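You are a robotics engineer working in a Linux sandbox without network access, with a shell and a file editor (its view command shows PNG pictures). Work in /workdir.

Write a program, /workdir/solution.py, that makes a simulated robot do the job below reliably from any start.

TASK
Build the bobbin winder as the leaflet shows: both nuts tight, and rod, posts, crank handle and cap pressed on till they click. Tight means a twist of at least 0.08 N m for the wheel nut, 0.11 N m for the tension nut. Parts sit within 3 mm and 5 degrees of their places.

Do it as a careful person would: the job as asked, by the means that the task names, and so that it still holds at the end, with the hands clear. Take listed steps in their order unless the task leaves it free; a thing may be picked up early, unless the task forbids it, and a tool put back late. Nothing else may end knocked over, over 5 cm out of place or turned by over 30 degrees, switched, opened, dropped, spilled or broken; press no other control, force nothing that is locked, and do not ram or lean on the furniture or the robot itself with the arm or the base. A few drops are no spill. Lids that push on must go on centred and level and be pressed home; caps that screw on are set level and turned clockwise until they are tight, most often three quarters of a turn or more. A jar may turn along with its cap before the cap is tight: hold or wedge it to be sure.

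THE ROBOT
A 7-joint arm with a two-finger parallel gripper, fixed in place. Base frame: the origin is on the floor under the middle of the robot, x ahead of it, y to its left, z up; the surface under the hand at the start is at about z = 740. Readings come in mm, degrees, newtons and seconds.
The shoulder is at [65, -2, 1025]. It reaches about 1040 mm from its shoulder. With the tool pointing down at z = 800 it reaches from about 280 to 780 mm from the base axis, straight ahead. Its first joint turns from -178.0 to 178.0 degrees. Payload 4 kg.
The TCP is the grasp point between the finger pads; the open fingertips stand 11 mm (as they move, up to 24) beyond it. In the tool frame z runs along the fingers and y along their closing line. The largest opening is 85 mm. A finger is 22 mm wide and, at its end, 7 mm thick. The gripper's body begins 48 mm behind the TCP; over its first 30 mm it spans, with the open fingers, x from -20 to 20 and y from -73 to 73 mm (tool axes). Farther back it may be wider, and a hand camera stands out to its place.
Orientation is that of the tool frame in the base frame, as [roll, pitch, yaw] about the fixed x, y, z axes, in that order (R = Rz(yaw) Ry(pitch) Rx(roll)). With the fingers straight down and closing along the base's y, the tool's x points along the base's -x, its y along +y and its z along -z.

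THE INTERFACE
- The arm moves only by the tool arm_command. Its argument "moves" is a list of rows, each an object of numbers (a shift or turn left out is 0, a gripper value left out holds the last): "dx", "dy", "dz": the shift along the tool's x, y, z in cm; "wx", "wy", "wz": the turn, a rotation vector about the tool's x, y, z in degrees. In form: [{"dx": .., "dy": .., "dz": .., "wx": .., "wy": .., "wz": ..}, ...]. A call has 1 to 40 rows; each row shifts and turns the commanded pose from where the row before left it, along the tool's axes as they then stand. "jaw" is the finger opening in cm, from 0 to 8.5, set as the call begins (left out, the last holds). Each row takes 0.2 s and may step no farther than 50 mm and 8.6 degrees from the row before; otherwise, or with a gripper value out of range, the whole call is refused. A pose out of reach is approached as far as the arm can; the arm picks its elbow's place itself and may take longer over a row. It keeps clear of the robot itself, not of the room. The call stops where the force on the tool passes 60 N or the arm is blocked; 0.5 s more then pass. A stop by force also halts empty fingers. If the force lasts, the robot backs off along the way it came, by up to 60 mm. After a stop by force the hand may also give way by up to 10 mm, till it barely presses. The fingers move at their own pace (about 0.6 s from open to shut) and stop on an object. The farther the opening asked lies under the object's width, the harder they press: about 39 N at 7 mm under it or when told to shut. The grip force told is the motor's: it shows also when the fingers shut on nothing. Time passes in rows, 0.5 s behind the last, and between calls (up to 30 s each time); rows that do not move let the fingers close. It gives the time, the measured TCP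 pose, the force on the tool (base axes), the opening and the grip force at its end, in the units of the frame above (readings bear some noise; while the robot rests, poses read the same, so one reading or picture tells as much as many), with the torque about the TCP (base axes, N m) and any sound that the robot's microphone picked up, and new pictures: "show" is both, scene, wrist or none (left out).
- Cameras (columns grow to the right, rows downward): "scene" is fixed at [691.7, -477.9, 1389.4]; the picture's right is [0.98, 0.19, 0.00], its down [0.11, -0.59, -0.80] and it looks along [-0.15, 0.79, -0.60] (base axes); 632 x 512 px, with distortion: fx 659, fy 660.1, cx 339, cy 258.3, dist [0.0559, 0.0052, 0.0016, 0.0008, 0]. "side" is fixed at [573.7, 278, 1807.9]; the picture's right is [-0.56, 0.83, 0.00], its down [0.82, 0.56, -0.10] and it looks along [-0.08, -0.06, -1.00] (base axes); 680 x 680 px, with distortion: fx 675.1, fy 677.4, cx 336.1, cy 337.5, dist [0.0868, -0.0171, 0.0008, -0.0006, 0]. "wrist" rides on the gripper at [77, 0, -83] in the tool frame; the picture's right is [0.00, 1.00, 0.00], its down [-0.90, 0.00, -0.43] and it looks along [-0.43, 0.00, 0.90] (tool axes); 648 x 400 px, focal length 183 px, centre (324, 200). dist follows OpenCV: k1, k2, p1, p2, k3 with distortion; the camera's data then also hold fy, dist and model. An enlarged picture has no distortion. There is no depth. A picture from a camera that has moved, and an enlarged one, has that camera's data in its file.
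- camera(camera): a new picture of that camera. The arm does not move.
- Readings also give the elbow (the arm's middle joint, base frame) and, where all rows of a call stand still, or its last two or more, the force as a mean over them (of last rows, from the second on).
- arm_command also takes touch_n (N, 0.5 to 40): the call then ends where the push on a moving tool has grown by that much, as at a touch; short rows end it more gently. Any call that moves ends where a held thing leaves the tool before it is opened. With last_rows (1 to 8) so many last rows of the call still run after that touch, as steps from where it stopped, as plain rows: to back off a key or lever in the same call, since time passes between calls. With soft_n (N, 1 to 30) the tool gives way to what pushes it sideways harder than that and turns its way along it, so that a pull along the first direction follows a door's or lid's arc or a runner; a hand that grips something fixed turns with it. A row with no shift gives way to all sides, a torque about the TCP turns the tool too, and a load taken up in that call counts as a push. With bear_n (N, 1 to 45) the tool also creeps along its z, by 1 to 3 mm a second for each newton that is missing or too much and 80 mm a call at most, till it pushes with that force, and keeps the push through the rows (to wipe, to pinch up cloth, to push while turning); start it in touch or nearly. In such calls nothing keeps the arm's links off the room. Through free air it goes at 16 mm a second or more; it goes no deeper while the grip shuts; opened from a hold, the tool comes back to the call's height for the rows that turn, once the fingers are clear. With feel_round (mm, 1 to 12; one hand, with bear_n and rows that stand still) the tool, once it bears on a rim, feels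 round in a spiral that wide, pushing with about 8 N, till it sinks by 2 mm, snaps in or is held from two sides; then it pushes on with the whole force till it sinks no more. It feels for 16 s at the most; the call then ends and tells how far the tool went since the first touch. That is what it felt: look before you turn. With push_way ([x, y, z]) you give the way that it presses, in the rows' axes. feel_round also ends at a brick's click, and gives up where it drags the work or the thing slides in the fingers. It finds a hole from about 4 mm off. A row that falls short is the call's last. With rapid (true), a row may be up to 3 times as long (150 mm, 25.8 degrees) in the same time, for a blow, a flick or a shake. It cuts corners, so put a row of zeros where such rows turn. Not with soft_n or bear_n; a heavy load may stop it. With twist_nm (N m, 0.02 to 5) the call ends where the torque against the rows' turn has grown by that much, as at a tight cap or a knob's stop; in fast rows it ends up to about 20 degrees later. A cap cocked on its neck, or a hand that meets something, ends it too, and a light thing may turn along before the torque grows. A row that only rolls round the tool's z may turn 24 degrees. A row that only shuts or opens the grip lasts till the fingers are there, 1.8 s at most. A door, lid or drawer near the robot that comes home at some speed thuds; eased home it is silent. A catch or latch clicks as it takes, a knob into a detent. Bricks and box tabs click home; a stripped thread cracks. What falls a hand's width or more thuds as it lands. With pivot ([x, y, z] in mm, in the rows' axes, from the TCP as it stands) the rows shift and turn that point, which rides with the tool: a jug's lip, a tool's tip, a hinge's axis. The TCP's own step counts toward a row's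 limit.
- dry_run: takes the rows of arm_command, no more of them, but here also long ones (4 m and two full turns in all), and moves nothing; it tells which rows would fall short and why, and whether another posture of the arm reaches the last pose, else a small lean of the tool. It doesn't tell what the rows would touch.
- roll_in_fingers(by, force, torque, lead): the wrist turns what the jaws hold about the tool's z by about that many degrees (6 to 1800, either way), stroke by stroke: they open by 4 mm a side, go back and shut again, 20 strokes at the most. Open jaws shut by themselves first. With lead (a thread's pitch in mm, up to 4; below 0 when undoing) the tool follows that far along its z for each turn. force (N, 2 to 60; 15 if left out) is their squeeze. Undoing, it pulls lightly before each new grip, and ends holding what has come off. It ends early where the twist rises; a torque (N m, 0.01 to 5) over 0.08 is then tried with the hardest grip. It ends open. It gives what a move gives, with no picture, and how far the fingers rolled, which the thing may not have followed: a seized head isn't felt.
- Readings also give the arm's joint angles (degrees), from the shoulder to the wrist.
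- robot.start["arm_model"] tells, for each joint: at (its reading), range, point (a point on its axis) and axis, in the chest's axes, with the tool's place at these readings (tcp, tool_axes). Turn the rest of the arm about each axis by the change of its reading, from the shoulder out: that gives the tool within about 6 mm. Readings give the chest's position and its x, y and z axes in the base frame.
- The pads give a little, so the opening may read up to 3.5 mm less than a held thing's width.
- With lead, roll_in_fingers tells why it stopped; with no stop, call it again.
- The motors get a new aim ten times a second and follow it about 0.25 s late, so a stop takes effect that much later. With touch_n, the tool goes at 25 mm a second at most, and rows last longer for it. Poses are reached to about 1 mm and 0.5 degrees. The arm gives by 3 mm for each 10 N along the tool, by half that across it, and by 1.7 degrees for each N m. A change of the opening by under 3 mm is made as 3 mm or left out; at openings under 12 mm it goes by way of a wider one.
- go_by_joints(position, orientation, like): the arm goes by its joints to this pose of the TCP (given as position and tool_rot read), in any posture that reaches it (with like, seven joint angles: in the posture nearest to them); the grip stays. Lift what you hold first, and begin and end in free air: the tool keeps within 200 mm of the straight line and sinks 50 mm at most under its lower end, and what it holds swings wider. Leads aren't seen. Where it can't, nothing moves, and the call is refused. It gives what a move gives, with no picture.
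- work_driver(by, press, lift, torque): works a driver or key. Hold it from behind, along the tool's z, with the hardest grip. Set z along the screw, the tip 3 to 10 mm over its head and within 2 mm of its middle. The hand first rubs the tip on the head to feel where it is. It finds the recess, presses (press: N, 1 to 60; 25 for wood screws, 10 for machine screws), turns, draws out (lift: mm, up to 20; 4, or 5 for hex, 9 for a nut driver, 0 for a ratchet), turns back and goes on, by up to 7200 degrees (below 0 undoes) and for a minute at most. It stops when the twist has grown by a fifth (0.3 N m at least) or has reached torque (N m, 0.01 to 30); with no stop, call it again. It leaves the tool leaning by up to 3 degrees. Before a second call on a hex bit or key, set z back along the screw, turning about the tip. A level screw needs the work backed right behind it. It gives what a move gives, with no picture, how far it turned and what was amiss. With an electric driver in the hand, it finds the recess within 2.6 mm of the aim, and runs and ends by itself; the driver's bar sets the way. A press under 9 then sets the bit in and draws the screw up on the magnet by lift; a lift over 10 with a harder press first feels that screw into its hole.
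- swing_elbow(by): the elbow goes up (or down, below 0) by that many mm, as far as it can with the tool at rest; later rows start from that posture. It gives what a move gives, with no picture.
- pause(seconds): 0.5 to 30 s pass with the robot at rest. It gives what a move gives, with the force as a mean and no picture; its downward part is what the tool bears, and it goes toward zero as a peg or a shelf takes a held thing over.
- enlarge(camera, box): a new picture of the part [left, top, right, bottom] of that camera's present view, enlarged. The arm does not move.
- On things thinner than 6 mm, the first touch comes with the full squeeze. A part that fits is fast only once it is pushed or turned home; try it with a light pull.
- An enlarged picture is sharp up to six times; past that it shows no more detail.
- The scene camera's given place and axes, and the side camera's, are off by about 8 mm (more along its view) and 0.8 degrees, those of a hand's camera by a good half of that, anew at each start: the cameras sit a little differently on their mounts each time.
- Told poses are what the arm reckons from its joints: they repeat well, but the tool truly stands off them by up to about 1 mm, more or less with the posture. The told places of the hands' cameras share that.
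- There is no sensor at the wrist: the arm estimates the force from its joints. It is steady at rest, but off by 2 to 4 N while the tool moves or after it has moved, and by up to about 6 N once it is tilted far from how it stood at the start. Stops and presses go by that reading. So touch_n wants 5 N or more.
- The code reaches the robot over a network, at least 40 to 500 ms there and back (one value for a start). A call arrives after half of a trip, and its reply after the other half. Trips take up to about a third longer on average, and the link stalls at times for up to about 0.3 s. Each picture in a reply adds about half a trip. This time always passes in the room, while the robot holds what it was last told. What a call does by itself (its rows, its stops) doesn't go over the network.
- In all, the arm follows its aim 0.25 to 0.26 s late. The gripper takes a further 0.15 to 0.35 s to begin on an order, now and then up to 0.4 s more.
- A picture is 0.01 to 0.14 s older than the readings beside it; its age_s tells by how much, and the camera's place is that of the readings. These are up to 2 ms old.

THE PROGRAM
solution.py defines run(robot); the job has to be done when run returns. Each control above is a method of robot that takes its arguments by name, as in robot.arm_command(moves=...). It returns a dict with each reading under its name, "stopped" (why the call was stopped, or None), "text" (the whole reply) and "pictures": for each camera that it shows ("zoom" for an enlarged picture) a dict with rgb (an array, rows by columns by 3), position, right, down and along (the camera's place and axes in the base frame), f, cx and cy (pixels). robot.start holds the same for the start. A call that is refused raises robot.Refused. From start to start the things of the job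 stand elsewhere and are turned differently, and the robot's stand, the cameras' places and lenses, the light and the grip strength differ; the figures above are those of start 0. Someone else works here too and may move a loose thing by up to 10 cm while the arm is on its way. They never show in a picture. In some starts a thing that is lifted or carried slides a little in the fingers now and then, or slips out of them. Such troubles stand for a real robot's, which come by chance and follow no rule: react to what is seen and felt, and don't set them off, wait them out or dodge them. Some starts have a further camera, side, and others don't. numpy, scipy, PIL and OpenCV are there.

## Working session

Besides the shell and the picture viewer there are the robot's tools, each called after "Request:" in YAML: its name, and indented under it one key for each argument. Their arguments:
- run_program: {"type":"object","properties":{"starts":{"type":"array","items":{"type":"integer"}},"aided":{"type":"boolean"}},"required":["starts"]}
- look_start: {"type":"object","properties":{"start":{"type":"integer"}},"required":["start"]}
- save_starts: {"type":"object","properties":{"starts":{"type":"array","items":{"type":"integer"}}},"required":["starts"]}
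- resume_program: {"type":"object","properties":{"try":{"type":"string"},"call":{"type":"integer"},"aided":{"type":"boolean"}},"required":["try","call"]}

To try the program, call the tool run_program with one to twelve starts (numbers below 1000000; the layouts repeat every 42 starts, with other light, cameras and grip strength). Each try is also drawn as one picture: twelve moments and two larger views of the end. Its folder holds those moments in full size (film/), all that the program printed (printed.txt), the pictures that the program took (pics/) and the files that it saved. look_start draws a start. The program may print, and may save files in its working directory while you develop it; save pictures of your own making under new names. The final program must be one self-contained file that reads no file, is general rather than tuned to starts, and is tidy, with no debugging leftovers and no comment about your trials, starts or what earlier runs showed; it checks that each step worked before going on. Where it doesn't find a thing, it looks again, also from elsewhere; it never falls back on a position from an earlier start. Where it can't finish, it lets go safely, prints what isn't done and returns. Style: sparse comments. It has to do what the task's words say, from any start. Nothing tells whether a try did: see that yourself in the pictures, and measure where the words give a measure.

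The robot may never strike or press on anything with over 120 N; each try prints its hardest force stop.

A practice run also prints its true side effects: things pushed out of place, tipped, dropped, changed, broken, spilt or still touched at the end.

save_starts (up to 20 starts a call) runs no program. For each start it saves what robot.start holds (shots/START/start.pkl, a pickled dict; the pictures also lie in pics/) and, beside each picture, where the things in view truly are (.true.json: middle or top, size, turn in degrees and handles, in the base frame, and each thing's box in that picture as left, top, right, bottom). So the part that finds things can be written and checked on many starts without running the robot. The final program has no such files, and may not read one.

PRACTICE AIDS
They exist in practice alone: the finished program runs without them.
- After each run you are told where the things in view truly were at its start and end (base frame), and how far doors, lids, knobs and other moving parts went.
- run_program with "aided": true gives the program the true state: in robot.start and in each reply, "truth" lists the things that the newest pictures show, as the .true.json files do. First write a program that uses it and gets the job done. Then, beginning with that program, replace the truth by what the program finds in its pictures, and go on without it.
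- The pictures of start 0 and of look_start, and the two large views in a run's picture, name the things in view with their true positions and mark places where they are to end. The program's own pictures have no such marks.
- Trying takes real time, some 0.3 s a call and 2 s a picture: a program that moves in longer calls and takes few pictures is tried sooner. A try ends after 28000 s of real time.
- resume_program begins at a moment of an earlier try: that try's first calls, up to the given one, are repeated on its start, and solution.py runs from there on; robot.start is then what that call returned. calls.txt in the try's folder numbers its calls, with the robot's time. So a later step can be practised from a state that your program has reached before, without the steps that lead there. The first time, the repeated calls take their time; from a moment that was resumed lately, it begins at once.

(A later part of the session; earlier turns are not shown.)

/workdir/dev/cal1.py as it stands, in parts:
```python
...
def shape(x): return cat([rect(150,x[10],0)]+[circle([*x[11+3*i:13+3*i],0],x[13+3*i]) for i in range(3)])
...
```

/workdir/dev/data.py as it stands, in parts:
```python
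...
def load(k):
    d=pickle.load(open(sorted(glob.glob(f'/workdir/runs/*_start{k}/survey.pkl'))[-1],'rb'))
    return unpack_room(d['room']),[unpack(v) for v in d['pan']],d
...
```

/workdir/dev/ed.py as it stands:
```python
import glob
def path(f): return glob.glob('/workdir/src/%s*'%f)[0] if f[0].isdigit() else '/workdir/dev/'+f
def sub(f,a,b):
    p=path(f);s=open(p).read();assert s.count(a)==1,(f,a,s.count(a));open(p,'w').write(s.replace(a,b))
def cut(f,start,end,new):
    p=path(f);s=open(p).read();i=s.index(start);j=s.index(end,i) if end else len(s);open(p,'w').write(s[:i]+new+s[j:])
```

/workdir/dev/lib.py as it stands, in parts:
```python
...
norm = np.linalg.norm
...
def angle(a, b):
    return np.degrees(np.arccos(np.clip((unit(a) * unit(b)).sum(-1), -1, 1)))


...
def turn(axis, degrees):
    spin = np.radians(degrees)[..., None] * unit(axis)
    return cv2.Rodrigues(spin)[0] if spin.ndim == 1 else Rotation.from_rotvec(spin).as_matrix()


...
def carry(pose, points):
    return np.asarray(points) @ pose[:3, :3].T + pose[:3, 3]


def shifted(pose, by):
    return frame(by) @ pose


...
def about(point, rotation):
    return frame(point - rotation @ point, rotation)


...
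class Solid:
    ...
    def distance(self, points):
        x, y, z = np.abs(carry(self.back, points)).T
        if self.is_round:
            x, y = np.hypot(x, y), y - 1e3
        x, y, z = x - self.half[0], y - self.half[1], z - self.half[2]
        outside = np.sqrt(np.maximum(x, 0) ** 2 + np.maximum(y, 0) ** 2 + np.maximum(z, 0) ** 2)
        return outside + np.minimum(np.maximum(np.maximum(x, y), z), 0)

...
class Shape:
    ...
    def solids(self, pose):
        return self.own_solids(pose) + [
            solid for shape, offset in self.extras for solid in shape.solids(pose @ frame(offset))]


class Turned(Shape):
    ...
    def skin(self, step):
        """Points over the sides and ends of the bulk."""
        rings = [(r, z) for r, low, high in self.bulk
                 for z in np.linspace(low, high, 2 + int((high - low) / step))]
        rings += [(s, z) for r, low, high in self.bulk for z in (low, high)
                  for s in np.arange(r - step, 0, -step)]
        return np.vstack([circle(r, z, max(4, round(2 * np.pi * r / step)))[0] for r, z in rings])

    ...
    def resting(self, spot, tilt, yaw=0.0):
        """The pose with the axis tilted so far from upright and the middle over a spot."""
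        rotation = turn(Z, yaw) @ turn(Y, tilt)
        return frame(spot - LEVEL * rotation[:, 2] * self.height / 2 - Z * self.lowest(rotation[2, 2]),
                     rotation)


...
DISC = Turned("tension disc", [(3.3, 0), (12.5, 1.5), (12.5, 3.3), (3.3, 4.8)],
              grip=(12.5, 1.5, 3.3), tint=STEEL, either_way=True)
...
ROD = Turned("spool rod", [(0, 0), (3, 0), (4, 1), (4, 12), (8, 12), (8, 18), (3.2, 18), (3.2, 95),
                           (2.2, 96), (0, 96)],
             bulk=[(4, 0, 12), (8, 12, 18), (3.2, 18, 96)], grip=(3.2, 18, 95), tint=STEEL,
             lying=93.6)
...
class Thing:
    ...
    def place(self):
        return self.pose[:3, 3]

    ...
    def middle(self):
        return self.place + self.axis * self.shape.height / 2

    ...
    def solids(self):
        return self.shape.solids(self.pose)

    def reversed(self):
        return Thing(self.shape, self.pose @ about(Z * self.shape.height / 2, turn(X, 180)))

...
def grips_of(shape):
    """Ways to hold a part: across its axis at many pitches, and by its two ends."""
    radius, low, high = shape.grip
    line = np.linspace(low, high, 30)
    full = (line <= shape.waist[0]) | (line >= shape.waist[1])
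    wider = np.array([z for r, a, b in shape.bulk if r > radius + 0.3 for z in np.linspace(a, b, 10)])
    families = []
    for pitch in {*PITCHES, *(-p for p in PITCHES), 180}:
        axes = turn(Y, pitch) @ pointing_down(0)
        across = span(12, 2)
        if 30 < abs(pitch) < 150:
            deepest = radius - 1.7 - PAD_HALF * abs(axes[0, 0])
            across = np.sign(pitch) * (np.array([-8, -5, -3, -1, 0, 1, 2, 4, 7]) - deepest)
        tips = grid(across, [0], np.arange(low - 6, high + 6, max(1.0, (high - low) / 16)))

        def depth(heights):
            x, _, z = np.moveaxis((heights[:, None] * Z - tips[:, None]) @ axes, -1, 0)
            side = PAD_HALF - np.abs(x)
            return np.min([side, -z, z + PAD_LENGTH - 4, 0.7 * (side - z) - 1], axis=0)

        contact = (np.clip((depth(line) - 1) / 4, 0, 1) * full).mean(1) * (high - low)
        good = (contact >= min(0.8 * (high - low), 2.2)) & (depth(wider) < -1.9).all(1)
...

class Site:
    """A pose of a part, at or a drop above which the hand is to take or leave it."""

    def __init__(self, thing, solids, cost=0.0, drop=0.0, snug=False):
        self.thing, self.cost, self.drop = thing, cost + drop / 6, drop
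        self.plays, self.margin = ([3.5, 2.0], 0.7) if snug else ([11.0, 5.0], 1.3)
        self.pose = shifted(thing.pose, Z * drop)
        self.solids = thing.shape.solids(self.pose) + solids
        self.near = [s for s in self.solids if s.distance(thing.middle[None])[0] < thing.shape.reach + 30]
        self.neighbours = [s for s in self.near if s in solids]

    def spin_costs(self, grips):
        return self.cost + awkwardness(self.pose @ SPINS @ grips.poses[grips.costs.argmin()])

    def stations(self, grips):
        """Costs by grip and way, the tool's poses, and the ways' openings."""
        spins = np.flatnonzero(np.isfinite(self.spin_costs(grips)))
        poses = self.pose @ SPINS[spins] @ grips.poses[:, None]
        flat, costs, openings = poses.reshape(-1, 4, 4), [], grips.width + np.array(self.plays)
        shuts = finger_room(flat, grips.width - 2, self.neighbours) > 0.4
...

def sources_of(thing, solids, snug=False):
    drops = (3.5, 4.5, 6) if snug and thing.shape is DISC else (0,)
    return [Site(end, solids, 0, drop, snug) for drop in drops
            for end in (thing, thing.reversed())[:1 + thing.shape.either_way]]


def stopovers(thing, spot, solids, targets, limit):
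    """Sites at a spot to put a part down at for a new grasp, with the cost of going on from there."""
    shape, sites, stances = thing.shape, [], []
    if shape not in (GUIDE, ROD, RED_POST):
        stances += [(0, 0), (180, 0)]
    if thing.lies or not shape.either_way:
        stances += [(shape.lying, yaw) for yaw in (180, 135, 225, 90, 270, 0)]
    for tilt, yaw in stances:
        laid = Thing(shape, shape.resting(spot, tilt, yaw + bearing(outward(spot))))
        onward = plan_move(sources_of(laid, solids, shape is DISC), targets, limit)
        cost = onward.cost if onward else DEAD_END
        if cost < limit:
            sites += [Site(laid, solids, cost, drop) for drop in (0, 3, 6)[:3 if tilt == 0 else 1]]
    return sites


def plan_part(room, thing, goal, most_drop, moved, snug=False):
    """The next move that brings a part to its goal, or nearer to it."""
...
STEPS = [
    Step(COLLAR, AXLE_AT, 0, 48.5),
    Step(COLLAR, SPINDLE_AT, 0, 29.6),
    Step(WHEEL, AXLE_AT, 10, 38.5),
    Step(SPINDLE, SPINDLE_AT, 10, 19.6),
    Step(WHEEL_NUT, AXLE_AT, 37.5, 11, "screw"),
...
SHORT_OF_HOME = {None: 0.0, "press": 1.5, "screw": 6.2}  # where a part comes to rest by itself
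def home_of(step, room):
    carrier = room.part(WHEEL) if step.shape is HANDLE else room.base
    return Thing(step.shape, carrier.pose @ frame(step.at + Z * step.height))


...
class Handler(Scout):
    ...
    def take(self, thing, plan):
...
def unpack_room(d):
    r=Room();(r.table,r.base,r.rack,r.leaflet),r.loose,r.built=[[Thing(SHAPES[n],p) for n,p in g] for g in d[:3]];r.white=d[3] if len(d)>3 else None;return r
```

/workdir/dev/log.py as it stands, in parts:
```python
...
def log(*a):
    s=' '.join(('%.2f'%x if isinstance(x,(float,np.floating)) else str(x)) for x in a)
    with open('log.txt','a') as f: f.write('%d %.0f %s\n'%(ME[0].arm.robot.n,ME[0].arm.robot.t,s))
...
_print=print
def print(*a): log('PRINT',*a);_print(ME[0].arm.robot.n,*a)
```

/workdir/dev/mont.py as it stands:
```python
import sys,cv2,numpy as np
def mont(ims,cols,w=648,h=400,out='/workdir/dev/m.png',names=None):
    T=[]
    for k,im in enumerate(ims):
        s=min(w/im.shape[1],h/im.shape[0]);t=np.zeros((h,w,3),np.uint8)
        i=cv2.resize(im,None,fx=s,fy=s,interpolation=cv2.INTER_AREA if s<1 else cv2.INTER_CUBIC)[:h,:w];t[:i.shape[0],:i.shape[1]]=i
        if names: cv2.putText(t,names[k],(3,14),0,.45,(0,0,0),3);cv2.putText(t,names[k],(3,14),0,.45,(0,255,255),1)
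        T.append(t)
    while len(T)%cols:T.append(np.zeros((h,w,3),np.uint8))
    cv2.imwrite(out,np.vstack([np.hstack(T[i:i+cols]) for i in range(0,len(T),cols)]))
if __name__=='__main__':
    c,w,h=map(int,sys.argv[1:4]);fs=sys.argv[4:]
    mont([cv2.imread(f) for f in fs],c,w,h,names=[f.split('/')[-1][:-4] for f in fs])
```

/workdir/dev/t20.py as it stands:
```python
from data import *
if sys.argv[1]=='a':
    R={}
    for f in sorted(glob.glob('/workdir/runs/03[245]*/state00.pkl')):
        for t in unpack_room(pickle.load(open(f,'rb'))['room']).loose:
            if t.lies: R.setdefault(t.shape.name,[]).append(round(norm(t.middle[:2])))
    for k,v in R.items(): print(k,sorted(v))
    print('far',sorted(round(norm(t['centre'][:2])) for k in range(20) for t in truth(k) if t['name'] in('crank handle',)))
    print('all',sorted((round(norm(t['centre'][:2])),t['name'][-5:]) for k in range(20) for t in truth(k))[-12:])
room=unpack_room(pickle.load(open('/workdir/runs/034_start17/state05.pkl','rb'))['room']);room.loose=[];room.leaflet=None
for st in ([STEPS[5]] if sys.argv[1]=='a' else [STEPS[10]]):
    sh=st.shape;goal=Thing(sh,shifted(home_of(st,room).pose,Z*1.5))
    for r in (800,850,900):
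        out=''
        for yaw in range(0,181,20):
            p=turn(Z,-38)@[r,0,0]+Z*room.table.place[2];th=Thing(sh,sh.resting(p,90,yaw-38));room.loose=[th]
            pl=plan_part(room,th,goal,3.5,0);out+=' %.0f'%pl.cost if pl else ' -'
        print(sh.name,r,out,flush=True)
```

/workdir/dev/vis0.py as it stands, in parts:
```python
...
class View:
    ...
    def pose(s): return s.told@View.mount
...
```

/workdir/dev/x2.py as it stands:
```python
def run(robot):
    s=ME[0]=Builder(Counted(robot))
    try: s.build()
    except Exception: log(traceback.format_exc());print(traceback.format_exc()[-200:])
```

```bash
cd /workdir/dev && python3 - <<'E'
from ed import *
sub('65',"[-8, -5, -3, -1, 0, 1, 2, 4, 7]","[-8, -5, -4, -3, -1, 0, 1, 2, 4, 7]")
sub('65',"max(1.0, (high - low) / 16)","np.clip((high - low) / 16, 1, 2.5)")
sub('65',"line = np.linspace(low, high, 30)","line = np.linspace(low, high, 60)")
E
cat lib.py; cat > t22.py <<'E'
from data import *
room=unpack_room(pickle.load(open('/workdir/runs/034_start17/state12.pkl','rb'))['room']);room.loose=[]
st=STEPS[12];goal=Thing(ROD,shifted(home_of(st,room).pose,Z*1.5));p=np.array([560,-100,room.table.place[2]])
for yaw in range(0,360,45):
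    th=Thing(ROD,ROD.resting(p,ROD.lying,yaw));room.loose=[th];out=[];t0=time.time()
    for m in range(4):
        pl=plan_part(room,th,goal,3.5,m)
        if not pl: out.append(None);break
        out.append((round(pl.cost,1),round(angle(pl.take.pose[:3,2],-Z)),round(angle(pl.leave.pose[:3,2],-Z)),pl.take.opening,pl.goal is goal))
        if pl.goal is goal: break
        th.pose=pl.goal.pose
    print(yaw,out,round(time.time()-t0))
E
OMP_NUM_THREADS=1 python3 t22.py
```

```text
"""Builds the bobbin winder of the leaflet. Lengths are in mm, angles in degrees."""
import contextlib
import functools
import itertools
from collections import namedtuple

import cv2
import numpy as np
from scipy import ndimage
from scipy.optimize import linear_sum_assignment
from scipy.spatial.transform import Rotation

X, Y, Z = np.eye(3)
LEVEL = X + Y
norm = np.linalg.norm


class Setback(Exception):
    """A step went wrong and may be tried again."""


# ---------------------------------------------------------------- geometry

def unit(v):
    v = np.asarray(v, float)
    return v / (norm(v, axis=-1, keepdims=True) + 1e-12)


def angle(a, b):
    return np.degrees(np.arccos(np.clip((unit(a) * unit(b)).sum(-1), -1, 1)))


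def wrap(degrees):
    return (degrees + 180) % 360 - 180


def bearing(v):
    return np.degrees(np.arctan2(v[1], v[0]))


def turn(axis, degrees):
    spin = np.radians(degrees)[..., None] * unit(axis)
    return cv2.Rodrigues(spin)[0] if spin.ndim == 1 else Rotation.from_rotvec(spin).as_matrix()


def swing(a, b):
    """The least rotation that takes direction a to direction b."""
    return turn(np.cross(a, b) + 1e-9 * X, angle(a, b))


def frame(place=(0, 0, 0), rotation=np.eye(3)):
    pose = np.zeros(np.broadcast_shapes(np.shape(place)[:-1], rotation.shape[:-2]) + (4, 4))
    pose[..., :3, :3], pose[..., :3, 3], pose[..., 3, 3] = rotation, place, 1
    return pose


def inv(pose):
    return frame(-pose[:3, :3].T @ pose[:3, 3], pose[:3, :3].T)


def carry(pose, points):
    return np.asarray(points) @ pose[:3, :3].T + pose[:3, 3]


def shifted(pose, by):
    return frame(by) @ pose


def twist(x):
    return frame(x[:3], Rotation.from_rotvec(np.radians(x[3:6])).as_matrix())


def about(point, rotation):
    return frame(point - rotation @ point, rotation)


def grid(*axes):
    return np.stack(np.meshgrid(*axes, indexing="ij"), -1).reshape(-1, len(axes)).astype(float)


def span(reach, step):
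    return np.arange(-round(reach / step), round(reach / step) + 1) * step


def level_shifts(reach, step):
    return grid(span(reach, step), span(reach, step), [0])


def yawed(pose, yaws):
    return [about(pose[:3, 3], turn(Z, yaw)) @ pose for yaw in yaws]


HALF_TURN = frame(rotation=turn(Z, 180))


class Solid:
    """A box, or a cylinder along its z."""

    def __init__(self, pose, half, is_round=False):
        self.pose, self.half, self.is_round = pose, np.asarray(half, float), is_round
        self.back = inv(pose)

    def distance(self, points):
        x, y, z = np.abs(carry(self.back, points)).T
        if self.is_round:
            x, y = np.hypot(x, y), y - 1e3
        x, y, z = x - self.half[0], y - self.half[1], z - self.half[2]
        outside = np.sqrt(np.maximum(x, 0) ** 2 + np.maximum(y, 0) ** 2 + np.maximum(z, 0) ** 2)
        return outside + np.minimum(np.maximum(np.maximum(x, y), z), 0)

    def hides(self, eye, points, grow=0.0):
        start, half = carry(self.back, eye)[:, None], self.half[:, None] + grow
        way = self.back[:3, :3] @ (points - eye).T + 1e-9
        a, b = (-half - start) / way, (half - start) / way
        enter, leave = np.minimum(a, b).max(0), np.maximum(a, b).min(0)
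        if self.is_round:
            square = way[0] ** 2 + way[1] ** 2
            middle = -(way[0] * start[0] + way[1] * start[1]) / square
            outside = start[0] ** 2 + start[1] ** 2 - half[0] ** 2
            root = np.sqrt(np.maximum(middle ** 2 - outside / square, 0))
            enter, leave = np.maximum(enter, middle - root), np.minimum(leave, middle + root)
        return (enter < leave) & (enter < 1) & (leave > 0)


def hidden(solids, eye, points):
    mask = np.zeros(len(points), bool)
    for solid in solids:
        mask |= solid.hides(eye, points)
    return mask


# ---------------------------------------------------------------- the kit

def circle(radius, z, count):
    a = np.arange(count) * 2 * np.pi / count
    return (np.column_stack([radius * np.cos(a), radius * np.sin(a), np.full(count, z)]),
            np.column_stack([-np.sin(a), np.cos(a), np.zeros(count)]))


def stroke(a, b, step):
    count = max(1, round(norm(b - a) / step))
    points = a + (np.arange(count)[:, None] + 0.5) / count * (b - a)
    return points, np.tile(unit(b - a), (count, 1)), np.full(count, norm(b - a) / count)


def joined(pieces):
    return tuple(np.concatenate(column) for column in zip(*pieces))


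class Shape:
    """Gives its outline as points, tangents and lengths, and its bulk as solids."""
    extras = ()

    def edges(self, eye, step):
        pieces = [self.own_edges(eye, step)]
        for shape, offset in self.extras:
            points, tangents, lengths = shape.edges(eye - offset, min(step, 1.0))
            pieces.append((points + offset, tangents, lengths))
        return joined(pieces)

    def solids(self, pose):
        return self.own_solids(pose) + [
            solid for shape, offset in self.extras for solid in shape.solids(pose @ frame(offset))]


class Turned(Shape):
    """A body of revolution; its profile of (radius, height) runs out, up and in again."""
    CELL = 0.1

    def __init__(self, name, profile, bulk=None, grip=None, tint=None, either_way=False,
                 lying=90, waist=(0, 0), marks=(), extras=()):
        self.name, self.tint, self.either_way, self.lying = name, tint, either_way, lying
        self.waist, self.marks, self.extras = waist, marks, extras
        self.profile = np.array(profile, float)
        self.radius, self.height = self.profile.max(0)
        self.bulk = bulk or [(self.radius, 0, self.height)]
        self.grip = grip or self.bulk[0]
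        self.reach = np.hypot(self.radius, self.height / 2)
        along = np.roll(self.profile, -1, 0) - self.profile
        self.normals = unit(along[:, ::-1] * [1, -1])
        cells = np.round(self.profile / self.CELL).astype(np.int32) + [0, 5]
        section = np.zeros(cells.max(0)[::-1] + 5, np.uint8)
        self.section = cv2.erode(cv2.fillPoly(section, [cells], 1), np.ones((5, 5))) > 0

    def own_solids(self, pose):
        return [Solid(pose @ frame(Z * (low + high) / 2), (r, r, (high - low) / 2), True)
                for r, low, high in self.bulk]

    def covered(self, eye, points):
        steps = np.cumsum(np.linspace(0.5, max(0.8, self.reach / 12), 40))
        probes = points[:, None] + unit(eye - points)[:, None] * steps[:, None]
        rows = np.clip(probes[..., 2] / self.CELL + 5.5, 0, len(self.section) - 1)
        columns = np.minimum(np.hypot(probes[..., 0], probes[..., 1]) / self.CELL + 0.5,
                             self.section.shape[1] - 1)
        return self.section[rows.astype(int), columns.astype(int)].any(1)

    def own_edges(self, eye, step):
        points, tangents, lengths = self.outline(round(angle(eye, Z) / 2), round(8 * np.log(norm(eye))), step)
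        spin = turn(Z, bearing(eye)).T
        return points @ spin, tangents @ spin, lengths

    @functools.lru_cache(maxsize=3000)
    def outline(self, slant, distance, step):
        eye = np.exp(distance / 8) * turn(Y, 2 * slant)[:, 2]
        off, pieces = abs(eye[0]) + 1e-6, []
        creases = zip(self.profile, np.roll(self.normals, 1, 0), self.normals)
        for (r, z), before, after in [*creases, *((mark, (1, 0), (1, 0.6)) for mark in self.marks)]:
            if r < 1:
                continue
            count = max(12, round(2 * np.pi * r / step))
            points, tangents = circle(r, z, count)
            out = points[:, :2] @ eye[:2] / r - r
            a, b = (n[0] * out + n[1] * (eye[2] - z) > 0 for n in (before, after))
            crowded = (norm(self.profile - (r, z), axis=1) < 1.5).sum() > 1
            inside = (angle(before, after) > 28) * (0.3 if crowded else 0.6)
            weight = np.where(a & b, inside, a | b) * 2 * np.pi * r / count
            pieces.append((points[weight > 0], tangents[weight > 0], weight[weight > 0]))
        for low, high, n in zip(self.profile, np.roll(self.profile, -1, 0), self.normals):
            cosine = (low[0] - n[1] * (eye[2] - low[1]) / n[0]) / off if n[0] > 0.3 else 2
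            if abs(cosine) < 1 and norm(high - low) > 1.5:
                for a in (-np.arccos(cosine), np.arccos(cosine)):
                    ends = [np.array([r * np.cos(a), r * np.sin(a), z]) for r, z in (low, high)]
                    pieces.append(stroke(*ends, step))
        points, tangents, lengths = joined(pieces)
        seen = ~self.covered(eye, points)
        return points[seen], tangents[seen], lengths[seen]

    @functools.lru_cache(maxsize=None)
    def skin(self, step):
        """Points over the sides and ends of the bulk."""
        rings = [(r, z) for r, low, high in self.bulk
                 for z in np.linspace(low, high, 2 + int((high - low) / step))]
        rings += [(s, z) for r, low, high in self.bulk for z in (low, high)
                  for s in np.arange(r - step, 0, -step)]
        return np.vstack([circle(r, z, max(4, round(2 * np.pi * r / step)))[0] for r, z in rings])

    def lowest(self, rise):
        """Height of the lowest point over the origin, when the axis has this upward part."""
        return (self.profile @ [-np.sqrt(max(0, 1 - rise ** 2)), rise]).min()

    def resting(self, spot, tilt, yaw=0.0):
        """The pose with the axis tilted so far from upright and the middle over a spot."""
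        rotation = turn(Z, yaw) @ turn(Y, tilt)
        return frame(spot - LEVEL * rotation[:, 2] * self.height / 2 - Z * self.lowest(rotation[2, 2]),
                     rotation)


class Slab(Shape):
    """A plate whose origin is the middle of its top."""

    def __init__(self, name, half, thickness, holes=(), extras=()):
        self.name, self.half, self.thickness = name, np.array(half, float), thickness
        self.holes, self.extras = holes, extras
        self.corners = np.array([[-1, -1, 0], [1, -1, 0], [1, 1, 0], [-1, 1, 0]]) * [*self.half, 0]

    def own_solids(self, pose):
        return [Solid(pose @ frame(-Z * self.thickness / 2), (*self.half, self.thickness / 2))]

    def own_edges(self, eye, step):
        pieces = []
        for a, b in zip(self.corners, np.roll(self.corners, -1, 0)):
            slant = unit(a + b) @ unit(eye - (a + b) / 2)
            # A side face seen as a sliver blurs with the edge above it.
            if not 0 < slant < 0.12:
                points, tangents, lengths = stroke(a, b, 3 * step)
                pieces.append((points, tangents, lengths / 3))
        for x, y, r in self.holes:
            points, tangents = circle(r, 0, 24)
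            pieces.append((points + [x, y, 0], tangents, np.full(24, r / 4)))
        return joined(pieces)


def ring(outer, bore, height, bevel=0.8):
    top = height - bevel
    return [(bore, bevel), (bore + bevel, 0), (outer - bevel, 0), (outer, bevel),
            (outer, top), (outer - bevel, height), (bore + bevel, height), (bore, top)]


def pin(radius, height, bevel=1.0):
    return Turned("pin", [(0, 0), (radius, 0), (radius, height - bevel),
                          (radius - bevel, height), (0, height)])


STEEL = "grey, or yellow or green where it mirrors"
CRANK = np.array([39.0, 0, 12])
CRANK_PIN = pin(3.5, 14)
COLLAR = Turned("brass collar", ring(10.5, 5.3, 10), tint="yellow", either_way=True)
WHEEL = Turned("drive wheel", [(5.25, 0), (49, 0), (50, 1), (50, 11), (49, 12), (27, 12), (24, 6.4),
                               (14.1, 6.4), (14.1, 25), (13.1, 26), (5.25, 26)],
               bulk=[(50, 0, 12), (14, 12, 26)], grip=(14, 12, 25), tint="red",
               extras=[(CRANK_PIN, CRANK)])
SPINDLE = Turned("tyred spindle", [(5.25, 0), (9, 0), (10.6, 0.8), (11.5, 3), (11.5, 9), (10.6, 11.2),
                                   (9, 12), (9, 35), (8, 36), (2.8, 36), (2.8, 47), (1.8, 48), (0, 48),
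                                   (0, 24), (5.25, 24)],
                 bulk=[(11.5, 0, 12), (9, 12, 36), (2.8, 36, 48)], grip=(9, 12, 35), tint=STEEL,
                 lying=95.5)
HANDLE = Turned("crank handle", [(3.7, 0.8), (4.5, 0), (7, 0), (8, 1), (8, 29.6), (5.6, 32), (0, 32),
                                 (0, 16), (3.7, 16)], grip=(8, 1, 30), tint="yellow")
WHEEL_NUT = Turned("wheel nut", ring(13, 3.3, 13), tint="grey", either_way=True)
DISC = Turned("tension disc", [(3.3, 0), (12.5, 1.5), (12.5, 3.3), (3.3, 4.8)],
              grip=(12.5, 1.5, 3.3), tint=STEEL, either_way=True)
SPRING = Turned("tension spring", [(5.5, 0), (6.8, 0), (6.8, 16), (5.5, 16)], tint=STEEL,
                either_way=True, marks=[(6.8, z) for z in (2.7, 5.3, 8, 10.7, 13.3)])
TENSION_NUT = Turned("tension nut", ring(11, 3.3, 13), tint="yellow", either_way=True)
RED_POST = Turned("red post", [(0, 0), (4, 0), (5, 1), (5, 12), (8, 12), (8, 68), (6, 70), (0, 70)],
                  bulk=[(5, 0, 12), (8, 12, 70)], grip=(8, 12, 68), tint="red")
GUIDE = Turned("white post", [(0, 0), (2.2, 0), (3, 0.8), (3, 12), (7, 12), (7, 34), (3.6, 37), (7, 40),
                              (7, 46.3), (5.2, 48), (0, 48)],
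               bulk=[(3, 0, 12), (7, 12, 48)], grip=(7, 12, 46), waist=(34, 40), tint="grey")
ROD = Turned("spool rod", [(0, 0), (3, 0), (4, 1), (4, 12), (8, 12), (8, 18), (3.2, 18), (3.2, 95),
                           (2.2, 96), (0, 96)],
             bulk=[(4, 0, 12), (8, 12, 18), (3.2, 18, 96)], grip=(3.2, 18, 95), tint=STEEL,
             lying=93.6)
SEAT = Turned("spool seat", ring(22, 3.6, 9), tint="grey", either_way=True)
SPOOL = Turned("large spool", [(3.6, 0.8), (4.4, 0), (19.2, 0), (20, 0.8), (20, 3), (19, 3), (19, 55),
                               (20, 55), (20, 57.2), (19.2, 58), (4.4, 58), (3.6, 57.2)],
               tint="yellow and grey", either_way=True)
CAP = Turned("cap", [(3.4, 0.8), (4.2, 0), (11.4, 0), (12, 0.6), (12, 12), (11.6, 13.3), (10.6, 14.4),
                     (9, 15), (0, 16), (0, 11), (3.4, 11)], grip=(12, 0.5, 12.5), tint="blue")
BOBBIN = Turned("metal bobbin", [(3, 0), (12.7, 0), (12.7, 1), (4.5, 1), (4.5, 10), (12.7, 10),
                                 (12.7, 11), (3, 11)], grip=(12.7, 10, 11), tint="blue", either_way=True)

AXLE_AT, SPINDLE_AT, STUD_AT = np.array([[92.0, 8, 0], [30.3, 8, 0], [-62, -42, 0]])
ROD_AT, GUIDE_AT, RED_POST_AT = np.array([[-108.0, 36, 0], [-122, -42, 0], [-4, -26, 0]])
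PEGS_AT = np.array([[-50.0, 46, 0], [-8, 50, 0]])
AXLE = Turned("axle", [(0, 0), (5, 0), (5, 36.5), (4, 37.5), (3, 37.5), (3, 47.5), (2, 48.5), (0, 48.5)],
              bulk=[(5, 0, 37.5), (3, 37.5, 48.5)])
STUD = Turned("stud", [(0, 0), (7, 0), (7, 6.5), (6, 7.5), (3, 7.5), (3, 45.6), (2, 46.6), (0, 46.6)],
              bulk=[(7, 0, 7.5), (3, 7.5, 46.6)])
SPINDLE_PIN, PEG = pin(5, 29.6, 1.5), pin(2.8, 12)
BASE = Slab("winder base", (150, 70), 22,
            holes=[(*ROD_AT[:2], 4.3), (*GUIDE_AT[:2], 3.25), (*RED_POST_AT[:2], 5.25)],
            extras=[(AXLE, AXLE_AT), (SPINDLE_PIN, SPINDLE_AT), (STUD, STUD_AT),
                    (PEG, PEGS_AT[0]), (PEG, PEGS_AT[1])])
RACK_SLOTS = [(DISC, (0, -116, 8)), (DISC, (58, -116, 8)),
< truncated lines 336-1729 >
...                for scale in (2, 5))
        for across, along, tilt in leeways:
            poses = [tool @ about(pad, turn(Y, a)) @ held.pose for a in span(tilt, 4)]
            shifts = grid(span(across, 0.7), [0], span(along, 0.8)) @ tool[:3, :3].T
            rough = inv(tool) @ best_pose(shape, poses, coarse, shifts, step=2, exact=True)

            def placing(x):
                return tool @ frame(x[:3]) @ about(pad, turn(Y, x[3])) @ rough

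            spread = [1 if across else 0.03, 0.5, 1 if along else 0.03, 2 if tilt else 0.3]
            seen = Guess(shape, placing(fit_edges(shape, fine, placing, spread, [6, 4, 3, 2])), fine)
            if not best or seen.score > best.score + 0.15 * abs(best.score) + 8:
                best = seen
            if best.agreement > enough:
                break
        held.pose = inv(tool) @ best.pose
        return best.agreement

    def regauge(self):
        self.gauge([(0, 0.1, 0), (0, 10, 0), (8, 10, 0), (8, 10, 24)], 0.75 * max(self.first_fit, SURE))

    def gauge_by_touch(self, early):
        """Sets right the held part's distance from the camera, if it touched far too early or late."""
        sight = unit(self.held.middle - LENS[:3, 3])
        slope = self.arm.pose[2, :3] @ sight
        telling = 1.5 < abs(early) < 8 and abs(slope) > 0.35
        if telling:
            self.held.pose = shifted(self.held.pose, -early / slope * sight)
        return telling

    def aim_for(self, goal, like):
        """The tool pose, turned much like the given one, that puts the held part at the goal."""
        axes = swing(like[:3, :3] @ self.held.axis, goal.axis) @ like[:3, :3]
        return frame(goal.place - axes @ self.held.place, axes)

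    def set_down(self, plan):
        self.travel(shifted(plan.leave.pose, 16 * Z))
        self.regauge()
        pose = shifted(self.aim_for(plan.goal, plan.leave.pose), Z * plan.leave.drop)
        self.lower(shifted(pose, -0.7 * Z), 1.5, 6)
        self.let_go(plan.leave.opening)
        self.room.loose.append(plan.goal)

    def least_height(self, pose, heights, opening):
        """The first of these heights over a pose at which the hand has room to let go."""
        solids, bodies = self.room.solids(), [Body(self.arm.opening), Body(opening)]
        for height in heights:
            if all(body.gap(shifted(pose, Z * height), solids, 0.3) >= 0.3 for body in bodies):
                return height
        raise Setback(f"the {self.held.shape.name} sits too deep in the fingers")

    def insert(self, step, plan):
        """Lowers the held part on to its pin or into its hole, trying round about if it meets the rim."""
        arm, (like, opening, drop), short = self.arm, plan.leave, SHORT_OF_HOME[step.finish]
        depth, misses = 16 if step.at is AXLE_AT else 8.5, 0
        self.travel(within_reach(shifted(like, Z * (step.rise - short - drop + 16))))
        self.glance_at_base()
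        for _ in range(18):
            self.regauge()
            pose = self.aim_for(home_of(step, self.room), like)
            end = self.least_height(pose, np.arange(short + drop, step.rise - 3, 0.5), opening)
            pose = shifted(pose, turn(Z, bearing(like[:3, 0])) @ PECKS[misses] - GIVE * outward(like[:3, 3]))
            self.lower(shifted(pose, Z * (step.rise + 3)), 4, 8)
            if not arm.stopped:
                arm.rest()
                arm.aim = between(arm.aim, arm.pose, count=2)[0]
            push = 0 if end > short else 2.5 if step.finish else 0.7
            high = self.lower(shifted(pose, Z * (end - push)), 1.2, 7) + end - push
            if high < max(end + 2.2, step.rise - depth) and high < step.rise - 2.2:
                break
            arm.line(shifted(pose, Z * (max(high, step.rise) + 5)), 5)
            misses = 0 if self.gauge_by_touch(high - step.rise + 0.4) else misses + 1
        else:
            raise Setback(f"the {step.shape.name} would not go on")
        if high > end + 2:
            self.lower(shifted(pose, Z * end), 1.2, 12)
        self.ease()
        self.let_go(opening)

    def upright_pose(self, point, opening, but, leans=(0,), rolls=span(120, 15)):
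        """The freest easy tool pose with the fingertips at a point."""
        roll, lean = grid(rolls, leans).T
        axes = leaning(point, roll, lean)
        poses = frame(point - axes[..., 2] * tip_reach(opening), axes)
        costs = strain(poses) + strain(shifted(poses, 25 * Z)) + np.abs(lean) / 15 + np.abs(roll) / 500
        body, solids = Body(opening), self.room.solids(but, self.room.base)
        for k in np.argsort(costs)[:np.isfinite(costs).sum()]:
            if body.gap(poses[k], solids, 3) >= 3:
                return poses[k]
        raise Setback("there is no room for the hand")

    def press(self, thing, high, force):
        """Presses on a part's top, astride any pin, till it clicks or bears the force; tells if it did."""
        arm, shape = self.arm, thing.shape
        bore = shape.profile[:, 0].min()
        opening = min(2 * bore + 3, 2 * shape.radius - 5) if bore else 0
        top = thing.place + Z * (shape.height + high)
        pose = self.upright_pose(top, opening, thing, span(24, 4))
        self.travel(shifted(pose, 22 * Z), opening)
        clicks, before = arm.clicks, arm.force
        self.lower(shifted(pose, -(high + 3) * Z), 1.5, 6)
        spot = arm.pose[:3, 3]

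        def done():
            return arm.clicks > clicks or (arm.force - before)[2] > force

        while not done() and spot[2] - arm.aim[2, 3] < 45 and arm.pose[2, 3] > pose[2, 3] - high - 5:
            if not arm.shift(LEVEL * (spot - arm.pose[:3, 3] + 0.15 * (arm.force - before)) - 2.5 * Z):
                break
        pressed = done()
        arm.line(shifted(pose, 4 * Z), 4)
        self.rise(20)
        return pressed

    def tighten(self, thing, high):
        """Rolls a nut down its thread; tells whether it stopped hard."""
        arm, width = self.arm, 2 * thing.shape.radius
        nut = Thing(thing.shape, shifted(thing.pose, Z * high))
        self.reach_round(nut, self.upright_pose(nut.place + 3.5 * Z, width, thing, rolls=[-45]), width + 9)
        rolled, tight = 0.0, False
        while not tight and rolled < 3600:
            for by, torque in ((900, 0.2), (90, 0.3)):
                reply = arm.note(arm.robot.roll_in_fingers(by=by, lead=1, torque=torque))
                rolled += max(reply["fingers rolled"], 100)
                if "twist" not in (arm.stopped or ""):
                    break
                tight = True
        arm.aim = arm.pose
        self.rise(25)
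        return tight

    def turn_crank(self):
        """Turns the wheel by its crank till that points along the base."""
        arm, room = self.arm, self.room
        wheel, handle = room.part(WHEEL), room.part(HANDLE)
        lever = HANDLE if handle else CRANK_PIN
        for _ in range(4):
            self.check(handle or wheel)
            by = np.clip(wrap(bearing(room.base.pose[:3, 0]) - bearing(wheel.pose[:3, 0])), -110, 110)
            if abs(by) < (1.8 if handle else 12):
                return
            crank, opening = Thing(lever, wheel.pose @ frame(CRANK)), 2 * lever.radius + 6
            over = np.degrees(np.arcsin(3 / CRANK[0])) * np.sign(by)
            arc = np.array([about(wheel.place, turn(Z, a))
                            for a in (*np.linspace(0, by + over, 3 + int(abs(by + over) / 2.5)), by)])
            ways = [arc @ crank.pose @ frame(Z * (5 + tip_reach(opening)), pointing_down(yaw))
                    for yaw in (0, 180)]
            way = min(ways, key=lambda way: strain(way).max())
            self.reach_round(crank, way[0], opening)
            arm.follow(way[1:], touch_n=12)
            self.rise(lever.height + 10)
            room.turn_wheel(bearing(arm.pose[:3, 0]) - bearing(way[0, :3, 0]))

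    def check(self, thing, rise=0.0):
        """How far above its place a built part is seen; None if it is not seen there."""
        room, shape, wheel = self.room, thing.shape, self.room.part(WHEEL)
        poses, radius = [thing.pose], shape.reach + 14 + rise / 3
        if shape is HANDLE:
            poses = [about(wheel.place, turn(Z, yaw)) @ thing.pose for yaw in span(35, 5)]
            radius += 15
        views = self.close_views(thing.middle, shape.height / 2, radius, but=thing)
        coarse, fine = self.patches(views, thing, radius + 4)
        shifts = grid(span(2, 1), span(2, 1), np.arange(-2, rise + 3))
        seen = refined(shape, best_pose(shape, poses, coarse, shifts, exact=True), fine, leeway=1)
        high = seen.place[2] - thing.place[2]
        if seen.agreement < LIKELY or high < -2.5:
            return None
        if shape in (WHEEL, HANDLE):
            crank = seen.pose[:3, 0] if shape is WHEEL else seen.place - wheel.place
            room.turn_wheel(bearing(crank) - bearing(wheel.pose[:3, 0]))
        if shape is not SPRING and norm((seen.place - thing.place) * LEVEL) > 1.4:
            self.refit_base()
        return high


# ---------------------------------------------------------------- the job

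class Builder(Handler):
    def __init__(self, robot):
        super().__init__(robot)
        self.troubles = (Setback, robot.Refused)
        self.to_do = list(STEPS)

    def bring(self, step):
        room, shape = self.room, step.shape
        goal = Thing(shape, shifted(home_of(step, room).pose, Z * SHORT_OF_HOME[step.finish]))
        things = sorted((thing for thing in room.loose if thing.shape is shape),
                        key=lambda thing: norm(thing.place - goal.place))
        for thing in things:
            for moved in range(4):
                self.inspect(thing)
                plan = plan_part(room, thing, goal, (step.rise - SHORT_OF_HOME[step.finish]) / 3, moved)
                if not plan:
                    break
                self.take(thing, plan)
                if plan.goal is goal:
                    return self.insert(step, plan)
                self.set_down(plan)
                thing = plan.goal
        raise Setback(f"there is no way to take the {shape.name}" if things
                      else f"no {shape.name} is to be seen")

    def secure(self, step, thing, clicked):
        """Presses or screws a part home, and sees that it is there."""
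        firm = not step.finish or step.finish == "press" and clicked
        for _ in range(4):
            high = self.check(thing, step.rise)
            if high is None:
                self.room.built.remove(thing)
                raise Setback(f"the {step.shape.name} is not at its place")
            if firm and high < 2.5:
                return
            if step.finish == "screw":
                firm = self.tighten(thing, high)
            else:
                firm = self.press(thing, high, 52 if step.finish else 10) or firm
        raise Setback(f"the {step.shape.name} would not go home")

    def do(self, step):
        room, clicks = self.room, self.arm.clicks
        if len(room.built) + len(self.to_do) == len(STEPS):
            if step.shape not in self.missing() or self.check(home_of(step, room), step.rise) is None:
                if step.shape is HANDLE:
                    self.turn_crank()
                self.bring(step)
            room.built.append(home_of(step, room))
        self.secure(step, room.built[-1], self.arm.clicks > clicks)
        self.to_do.pop(0)

    def persist(self, action, *arguments):
        """Does something; after a setback frees the hand, looks about anew and tries again."""
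        for attempt in range(6):
            try:
                if attempt and self.room.white is not None:
                    self.withdraw()
                    self.survey()
                return action(*arguments)
            except self.troubles as trouble:
                print(f"Setback: {trouble}.")
        raise Setback("too many setbacks")

    def prepare(self):
        self.find_layout()
        self.calibrate()
        self.survey()

    def build(self):
        try:
            self.persist(self.prepare)
            for step in STEPS:
                self.persist(self.do, step)
            self.persist(self.turn_crank)
            print("The bobbin winder is built.")
        except Setback:
            print("Not done:", ", ".join(step.shape.name for step in self.to_do) or "setting the crank straight")
        finally:
            if self.room.table:
                with contextlib.suppress(*self.troubles):
                    self.withdraw()


def run(robot):
    Builder(robot).build()
import pickle,time,sys,os
np.set_printoptions(precision=2,suppress=True,linewidth=200)
def pack(v): return dict(png=cv2.imencode('.png',v.rgb)[1],pose=v.pose,focal=v.focal,centre=v.centre,blinds=[(b.pose,b.half) for b in v.blinds])
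def unpack(d): return View(cv2.imdecode(d['png'],1),d['pose'],d['focal'],d['centre'],[Solid(*b) for b in d['blinds']])
SHAPES={s.name:s for s in KIT+[BASE,RACK,TABLE,LEAFLET]}
def pack_room(r): return [[(t.shape.name,t.pose) for t in g] for g in ([r.table,r.base,r.rack,r.leaflet],r.loose,r.built)]+[r.white]
def unpack_room(d):
    r=Room();(r.table,r.base,r.rack,r.leaflet),r.loose,r.built=[[Thing(SHAPES[n],p) for n,p in g] for g in d[:3]];r.white=d[3] if len(d)>3 else None;return r
0 [(np.float64(14.7), 4, 4, np.float64(17.4), False), (np.float64(14.7), 4, 4, np.float64(17.4), False), (np.float64(14.7), 4, 4, np.float64(17.4), False), (np.float64(14.7), 4, 4, np.float64(17.4), False)] 25
45 [(np.float64(14.7), 4, 4, np.float64(17.4), False), (np.float64(14.7), 4, 4, np.float64(17.4), False), (np.float64(14.7), 4, 4, np.float64(17.4), False), (np.float64(14.7), 4, 4, np.float64(17.4), False)] 26
90 [(np.float64(14.7), 4, 4, np.float64(17.4), False), (np.float64(14.7), 4, 4, np.float64(17.4), False), (np.float64(14.7), 4, 4, np.float64(17.4), False), (np.float64(14.7), 4, 4, np.float64(17.4), False)] 24
135 [(np.float64(14.7), 4, 4, np.float64(17.4), False), (np.float64(14.7), 4, 4, np.float64(17.4), False), (np.float64(14.7), 4, 4, np.float64(17.4), False), (np.float64(14.7), 4, 4, np.float64(17.4), False)] 24
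180 [(np.float64(14.7), 4, 4, np.float64(17.4), False), (np.float64(14.7), 4, 4, np.float64(17.4), False), (np.float64(14.7), 4, 4, np.float64(17.4), False), (np.float64(14.7), 4, 4, np.float64(17.4), False)] 23
225 [(np.float64(14.7), 4, 4, np.float64(17.4), False), (np.float64(14.7), 4, 4, np.float64(17.4), False), (np.float64(14.7), 4, 4, np.float64(17.4), False), (np.float64(14.7), 4, 4, np.float64(17.4), False)] 24
270 [(np.float64(14.7), 4, 4, np.float64(17.4), False), (np.float64(14.7), 4, 4, np.float64(17.4), False), (np.float64(14.7), 4, 4, np.float64(17.4), False), (np.float64(14.7), 4, 4, np.float64(17.4), False)] 24
315 [(np.float64(14.7), 4, 4, np.float64(17.4), False), (np.float64(14.7), 4, 4, np.float64(17.4), False), (np.float64(14.7), 4, 4, np.float64(17.4), False), (np.float64(14.7), 4, 4, np.float64(17.4), False)] 24
```

```bash
cd /workdir && cat dev/build.py dev/ed.py; python3 dev/build.py; cd dev; sed -i 's/range(0,360,45)/range(0,360,90)/; s/round(pl.cost,1)/round(float(pl.cost),1)/; s/pl.take.opening/float(pl.take.opening)/' t22.py; OMP_NUM_THREADS=1 python3 t22.py
```

```text
import glob,sys
def source(): return '\n\n'.join(open(f).read().rstrip()+'\n' for f in sorted(glob.glob('/workdir/src/*.py')))
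if __name__=='__main__':
    s=source();open('/workdir/dev/lib.py','w').write(s+open('/workdir/dev/wrap.py').read())
    for f in sys.argv[1:]: s+='\n\n'+open(f).read()
    open('/workdir/solution.py','w').write(s)
import glob
def path(f): return glob.glob('/workdir/src/%s*'%f)[0] if f[0].isdigit() else '/workdir/dev/'+f
def sub(f,a,b):
    p=path(f);s=open(p).read();assert s.count(a)==1,(f,a,s.count(a));open(p,'w').write(s.replace(a,b))
def cut(f,start,end,new):
    p=path(f);s=open(p).read();i=s.index(start);j=s.index(end,i) if end else len(s);open(p,'w').write(s[:i]+new+s[j:])
0 [(4.3, 4, 4, 17.4, False), (3.7, 41, 53, 17.4, True)] 3
90 [(4.1, 41, 53, 17.4, True)] 1
180 [(4.3, 4, 4, 17.4, False), (3.7, 41, 53, 17.4, True)] 2
270 [(4.2, 41, 53, 17.4, True)] 1
```

```bash
cd /workdir/dev && python3 - <<'E'
from ed import *
cut('65','class Site:','        self.near = ','''class Site:
    """A pose of a part, at or a drop above which the hand is to take or leave it.

    With a skew, the shutting fingers first turn the lying part by that much."""

    def __init__(self, thing, solids, cost=0.0, drop=0.0, snug=False, skew=0):
        self.thing, self.cost, self.drop = thing, cost + drop / 6, drop
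        self.plays, self.margin = ([3.5, 2.0], 0.7) if snug else ([26.0, 18.0] if skew else [11.0, 5.0], 1.3)
        lifted = shifted(thing.pose, Z * drop)
        self.pose = about(thing.middle, turn(Z, skew)) @ lifted
        self.solids = thing.shape.solids(lifted) + solids
''')
cut('65','def sources_of','def stopovers','''def sources_of(thing, solids, snug=False):
    drops = (3.5, 4.5, 6) if snug and thing.shape is DISC else (0,)
    sites = [Site(end, solids, 0, drop, snug) for drop in drops
             for end in (thing, thing.reversed())[:1 + thing.shape.either_way]]
    return sites + [Site(thing, solids, 1, skew=skew) for skew in (-24, 24) if snug and thing.lies]


''')
E
cd .. && python3 dev/build.py && cd dev && cat > t21.py <<'E'
from data import *
for f,p0 in sum((pickle.load(open('/tmp/bad%s.pkl'%k,'rb')) for k in sys.argv[1:]),[]):
    d=pickle.load(open(f,'rb'));room=unpack_room(d['room']);st=STEPS[d['k']];sh=st.shape
    th=next(t for t in room.loose if t.shape is sh);th.pose=p0
    goal=Thing(sh,shifted(home_of(st,room).pose,Z*SHORT_OF_HOME[st.finish]));t0=time.time()
    P=carry(p0,sh.skin(3))+1.6*Z
    near=[(o.shape.name.split()[-1],round(g)) for o in [room.base,room.rack,room.leaflet]+room.built+room.loose if o is not th for g in [min(s.distance(P).min() for s in o.solids())] if g<25]
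    head='%s tilt%d z%d r%d'%(sh.name,angle(th.axis,Z),th.middle[2],norm(th.middle[:2]))
    for m in range(4):
        pl=plan_part(room,th,goal,(st.rise-SHORT_OF_HOME[st.finish])/3,m)
        if not pl or pl.goal is goal: break
        th.pose=pl.goal.pose
    print(head,near,'OK' if pl and pl.goal is goal else 'NONE',m,round(time.time()-t0),flush=True)
E
export OMP_NUM_THREADS=1; (python3 t20.py b > /tmp/o1 2>&1 &) ; python3 t21.py 1 2; cat /tmp/o1
```

```text
crank handle tilt89 z747 r783 [('leaflet', 0)] NONE 0 40
white post tilt89 z746 r842 [('leaflet', 1)] NONE 0 20
crank handle tilt89 z747 r914 [('spool', 17)] NONE 0 47
metal bobbin tilt89 z752 r708 [('base', 0)] OK 1 17
spool rod tilt93 z761 r444 [('rack', 2)] OK 1 5
spool rod tilt93 z761 r606 [('rack', 2), ('cap', 2)] OK 1 3
spool rod tilt93 z761 r609 [('rack', 2)] OK 0 1
spool rod tilt93 z745 r499 [('base', 0)] NONE 0 20
red post tilt89 z769 r640 [('base', 2), ('collar', 4), ('wheel', 1), ('spindle', 3)] NONE 0 96
spool rod tilt93 z762 r490 [('rack', 2)] OK 0 2
spool rod tilt93 z762 r619 [('rack', 3)] OK 1 3
spool rod tilt93 z761 r602 [('rack', 2)] OK 0 0
crank handle tilt89 z747 r640 [('base', 0)] NONE 0 46
spool rod tilt93 z746 r528 [('rack', 1)] OK 0 0
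spool rod tilt93 z761 r600 [('rack', 2)] OK 1 4
white post tilt89 z746 r316 [('base', 0)] NONE 0 17
spool rod tilt93 z762 r701 [('rack', 2), ('bobbin', 20)] OK 1 4
spool rod tilt93 z761 r652 [('rack', 2)] OK 1 3
white post 800  5 5 5 6 6 6 3 3 5 5
white post 850  6 6 6 7 8 4 3 3 4 6
white post 900  7 7 7 7 8 8 7 3 4 4
```

```bash
cd /workdir/dev && python3 - <<'E'
from ed import *
sub('90',"self.troubles = (Setback, robot.Refused)","self.troubles = (Setback, robot.Refused, ValueError, cv2.error)")
sub('log.py',"def print(*a): log('PRINT',*a);","def print(*a): log('PRINT',*a,traceback.format_exc() if sys.exc_info()[0] in (ValueError,cv2.error) else '');")
E
cd .. && python3 dev/build.py && awk 'length>105{print FILENAME":"FNR": "length}' src/*.py | wc -l;  awk 'length>108{print FILENAME":"FNR": "length}' src/*.py; python3 - <<'E'
import ast,re
s=open('/workdir/solution.py').read();t=ast.parse(s)
names=set()
for n in ast.walk(t):
    if isinstance(n,(ast.FunctionDef,ast.ClassDef)): names.add(n.name)
    if isinstance(n,ast.Name) and isinstance(n.ctx,ast.Store): names.add(n.id)
    if isinstance(n,ast.Attribute) and isinstance(n.ctx,ast.Store): names.add(n.attr)
    if isinstance(n,ast.arg): names.add(n.arg)
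print([n for n in names if len(re.findall(r'\b%s\b'%n,s))<2])
E
cat dev/odd.py dev/lg.sh
```

```text
31
src/20_shapes.py:67: 110
src/62_finder.py:108: 115
src/62_finder.py:177: 110
src/65_planner.py:70: 109
src/65_planner.py:138: 113
src/75_survey.py:46: 109
src/75_survey.py:96: 112
src/75_survey.py:150: 112
src/75_survey.py:173: 110
src/80_handling.py:158: 109
src/90_job.py:80: 113
['run', 'squeeze']
import sys,re,glob,numpy as np
for d in sorted(sum((glob.glob('/workdir/runs/'+a+('*' if '_' not in a else '')) for a in sys.argv[1:]),[])):
    print('==',d.split('/')[-1]);step='';tries=[];n0=0
    def flush():
        if len(tries)>1: print(n0,step,'tries',' '.join(tries))
        tries.clear()
    for l in open(d+'/log.txt'):
        l=re.sub(' +',' ',l.strip());v=[np.array(x.split(),float) for x in re.findall(r'\[([-\d. e+]+)\]',l)];w=l.split();odd=False
        if len(w)<3: continue
        if w[2] in('STEP','PRINT'): flush()
        if w[2]=='STEP': step=' '.join(w[3:-2])
        elif w[2]=='held': odd='SLID' in l or abs(v[0]).max()>1.2 or float(re.search(r' a(-?[\d.]+)',l)[1])<.22
        elif w[2]=='lower' and '(1.2, 7)' in l: n0=w[0] if not tries else n0;tries.append('%.1f'%v[0][2]);odd=abs(v[0][:2]).max()>1.8
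        elif w[2]=='lower': odd='(1.2, 12)' in l
        elif w[2]=='check': odd='None' in l or float(re.search(r' a (-?[\d.]+)',l)[1])<.33 or abs(v[0][:2]).max()>1.8
        elif w[2]=='inspect': odd=float(w[-1])<.31 or abs(v[1]).max()>4
        elif w[2]=='base': odd=abs(np.array(v)).max()>.5
        elif w[2]=='examine': odd='[]' not in l
        elif w[2]=='glance': odd=float(w[3])<.3
        elif w[2]=='bytouch': odd='True' in l
        elif w[2]=='survey': odd='missing []' not in l
        elif w[2]=='stop': odd='touch' not in l and 'snap' not in l
        elif w[2] in('PRINT','Traceback'): odd='built' not in l
        if odd: print(w[0],'<%s>'%step,' '.join(w[2:])[:130])
    flush()
#!/bin/bash
grep -v '^  File\|^    \|lower (4, 8)\|lower (3, 9)\|touch.* \[\] ' /workdir/runs/$1/log.txt | cut -c1-170
```

```bash
cd /workdir && df -h . | tail -1; du -sh runs; python3 dev/build.py dev/wrap.py dev/log.py dev/x2.py
```

```text
/dev/vda        252G  4.1G   78G   5% /
2.6G	runs
```

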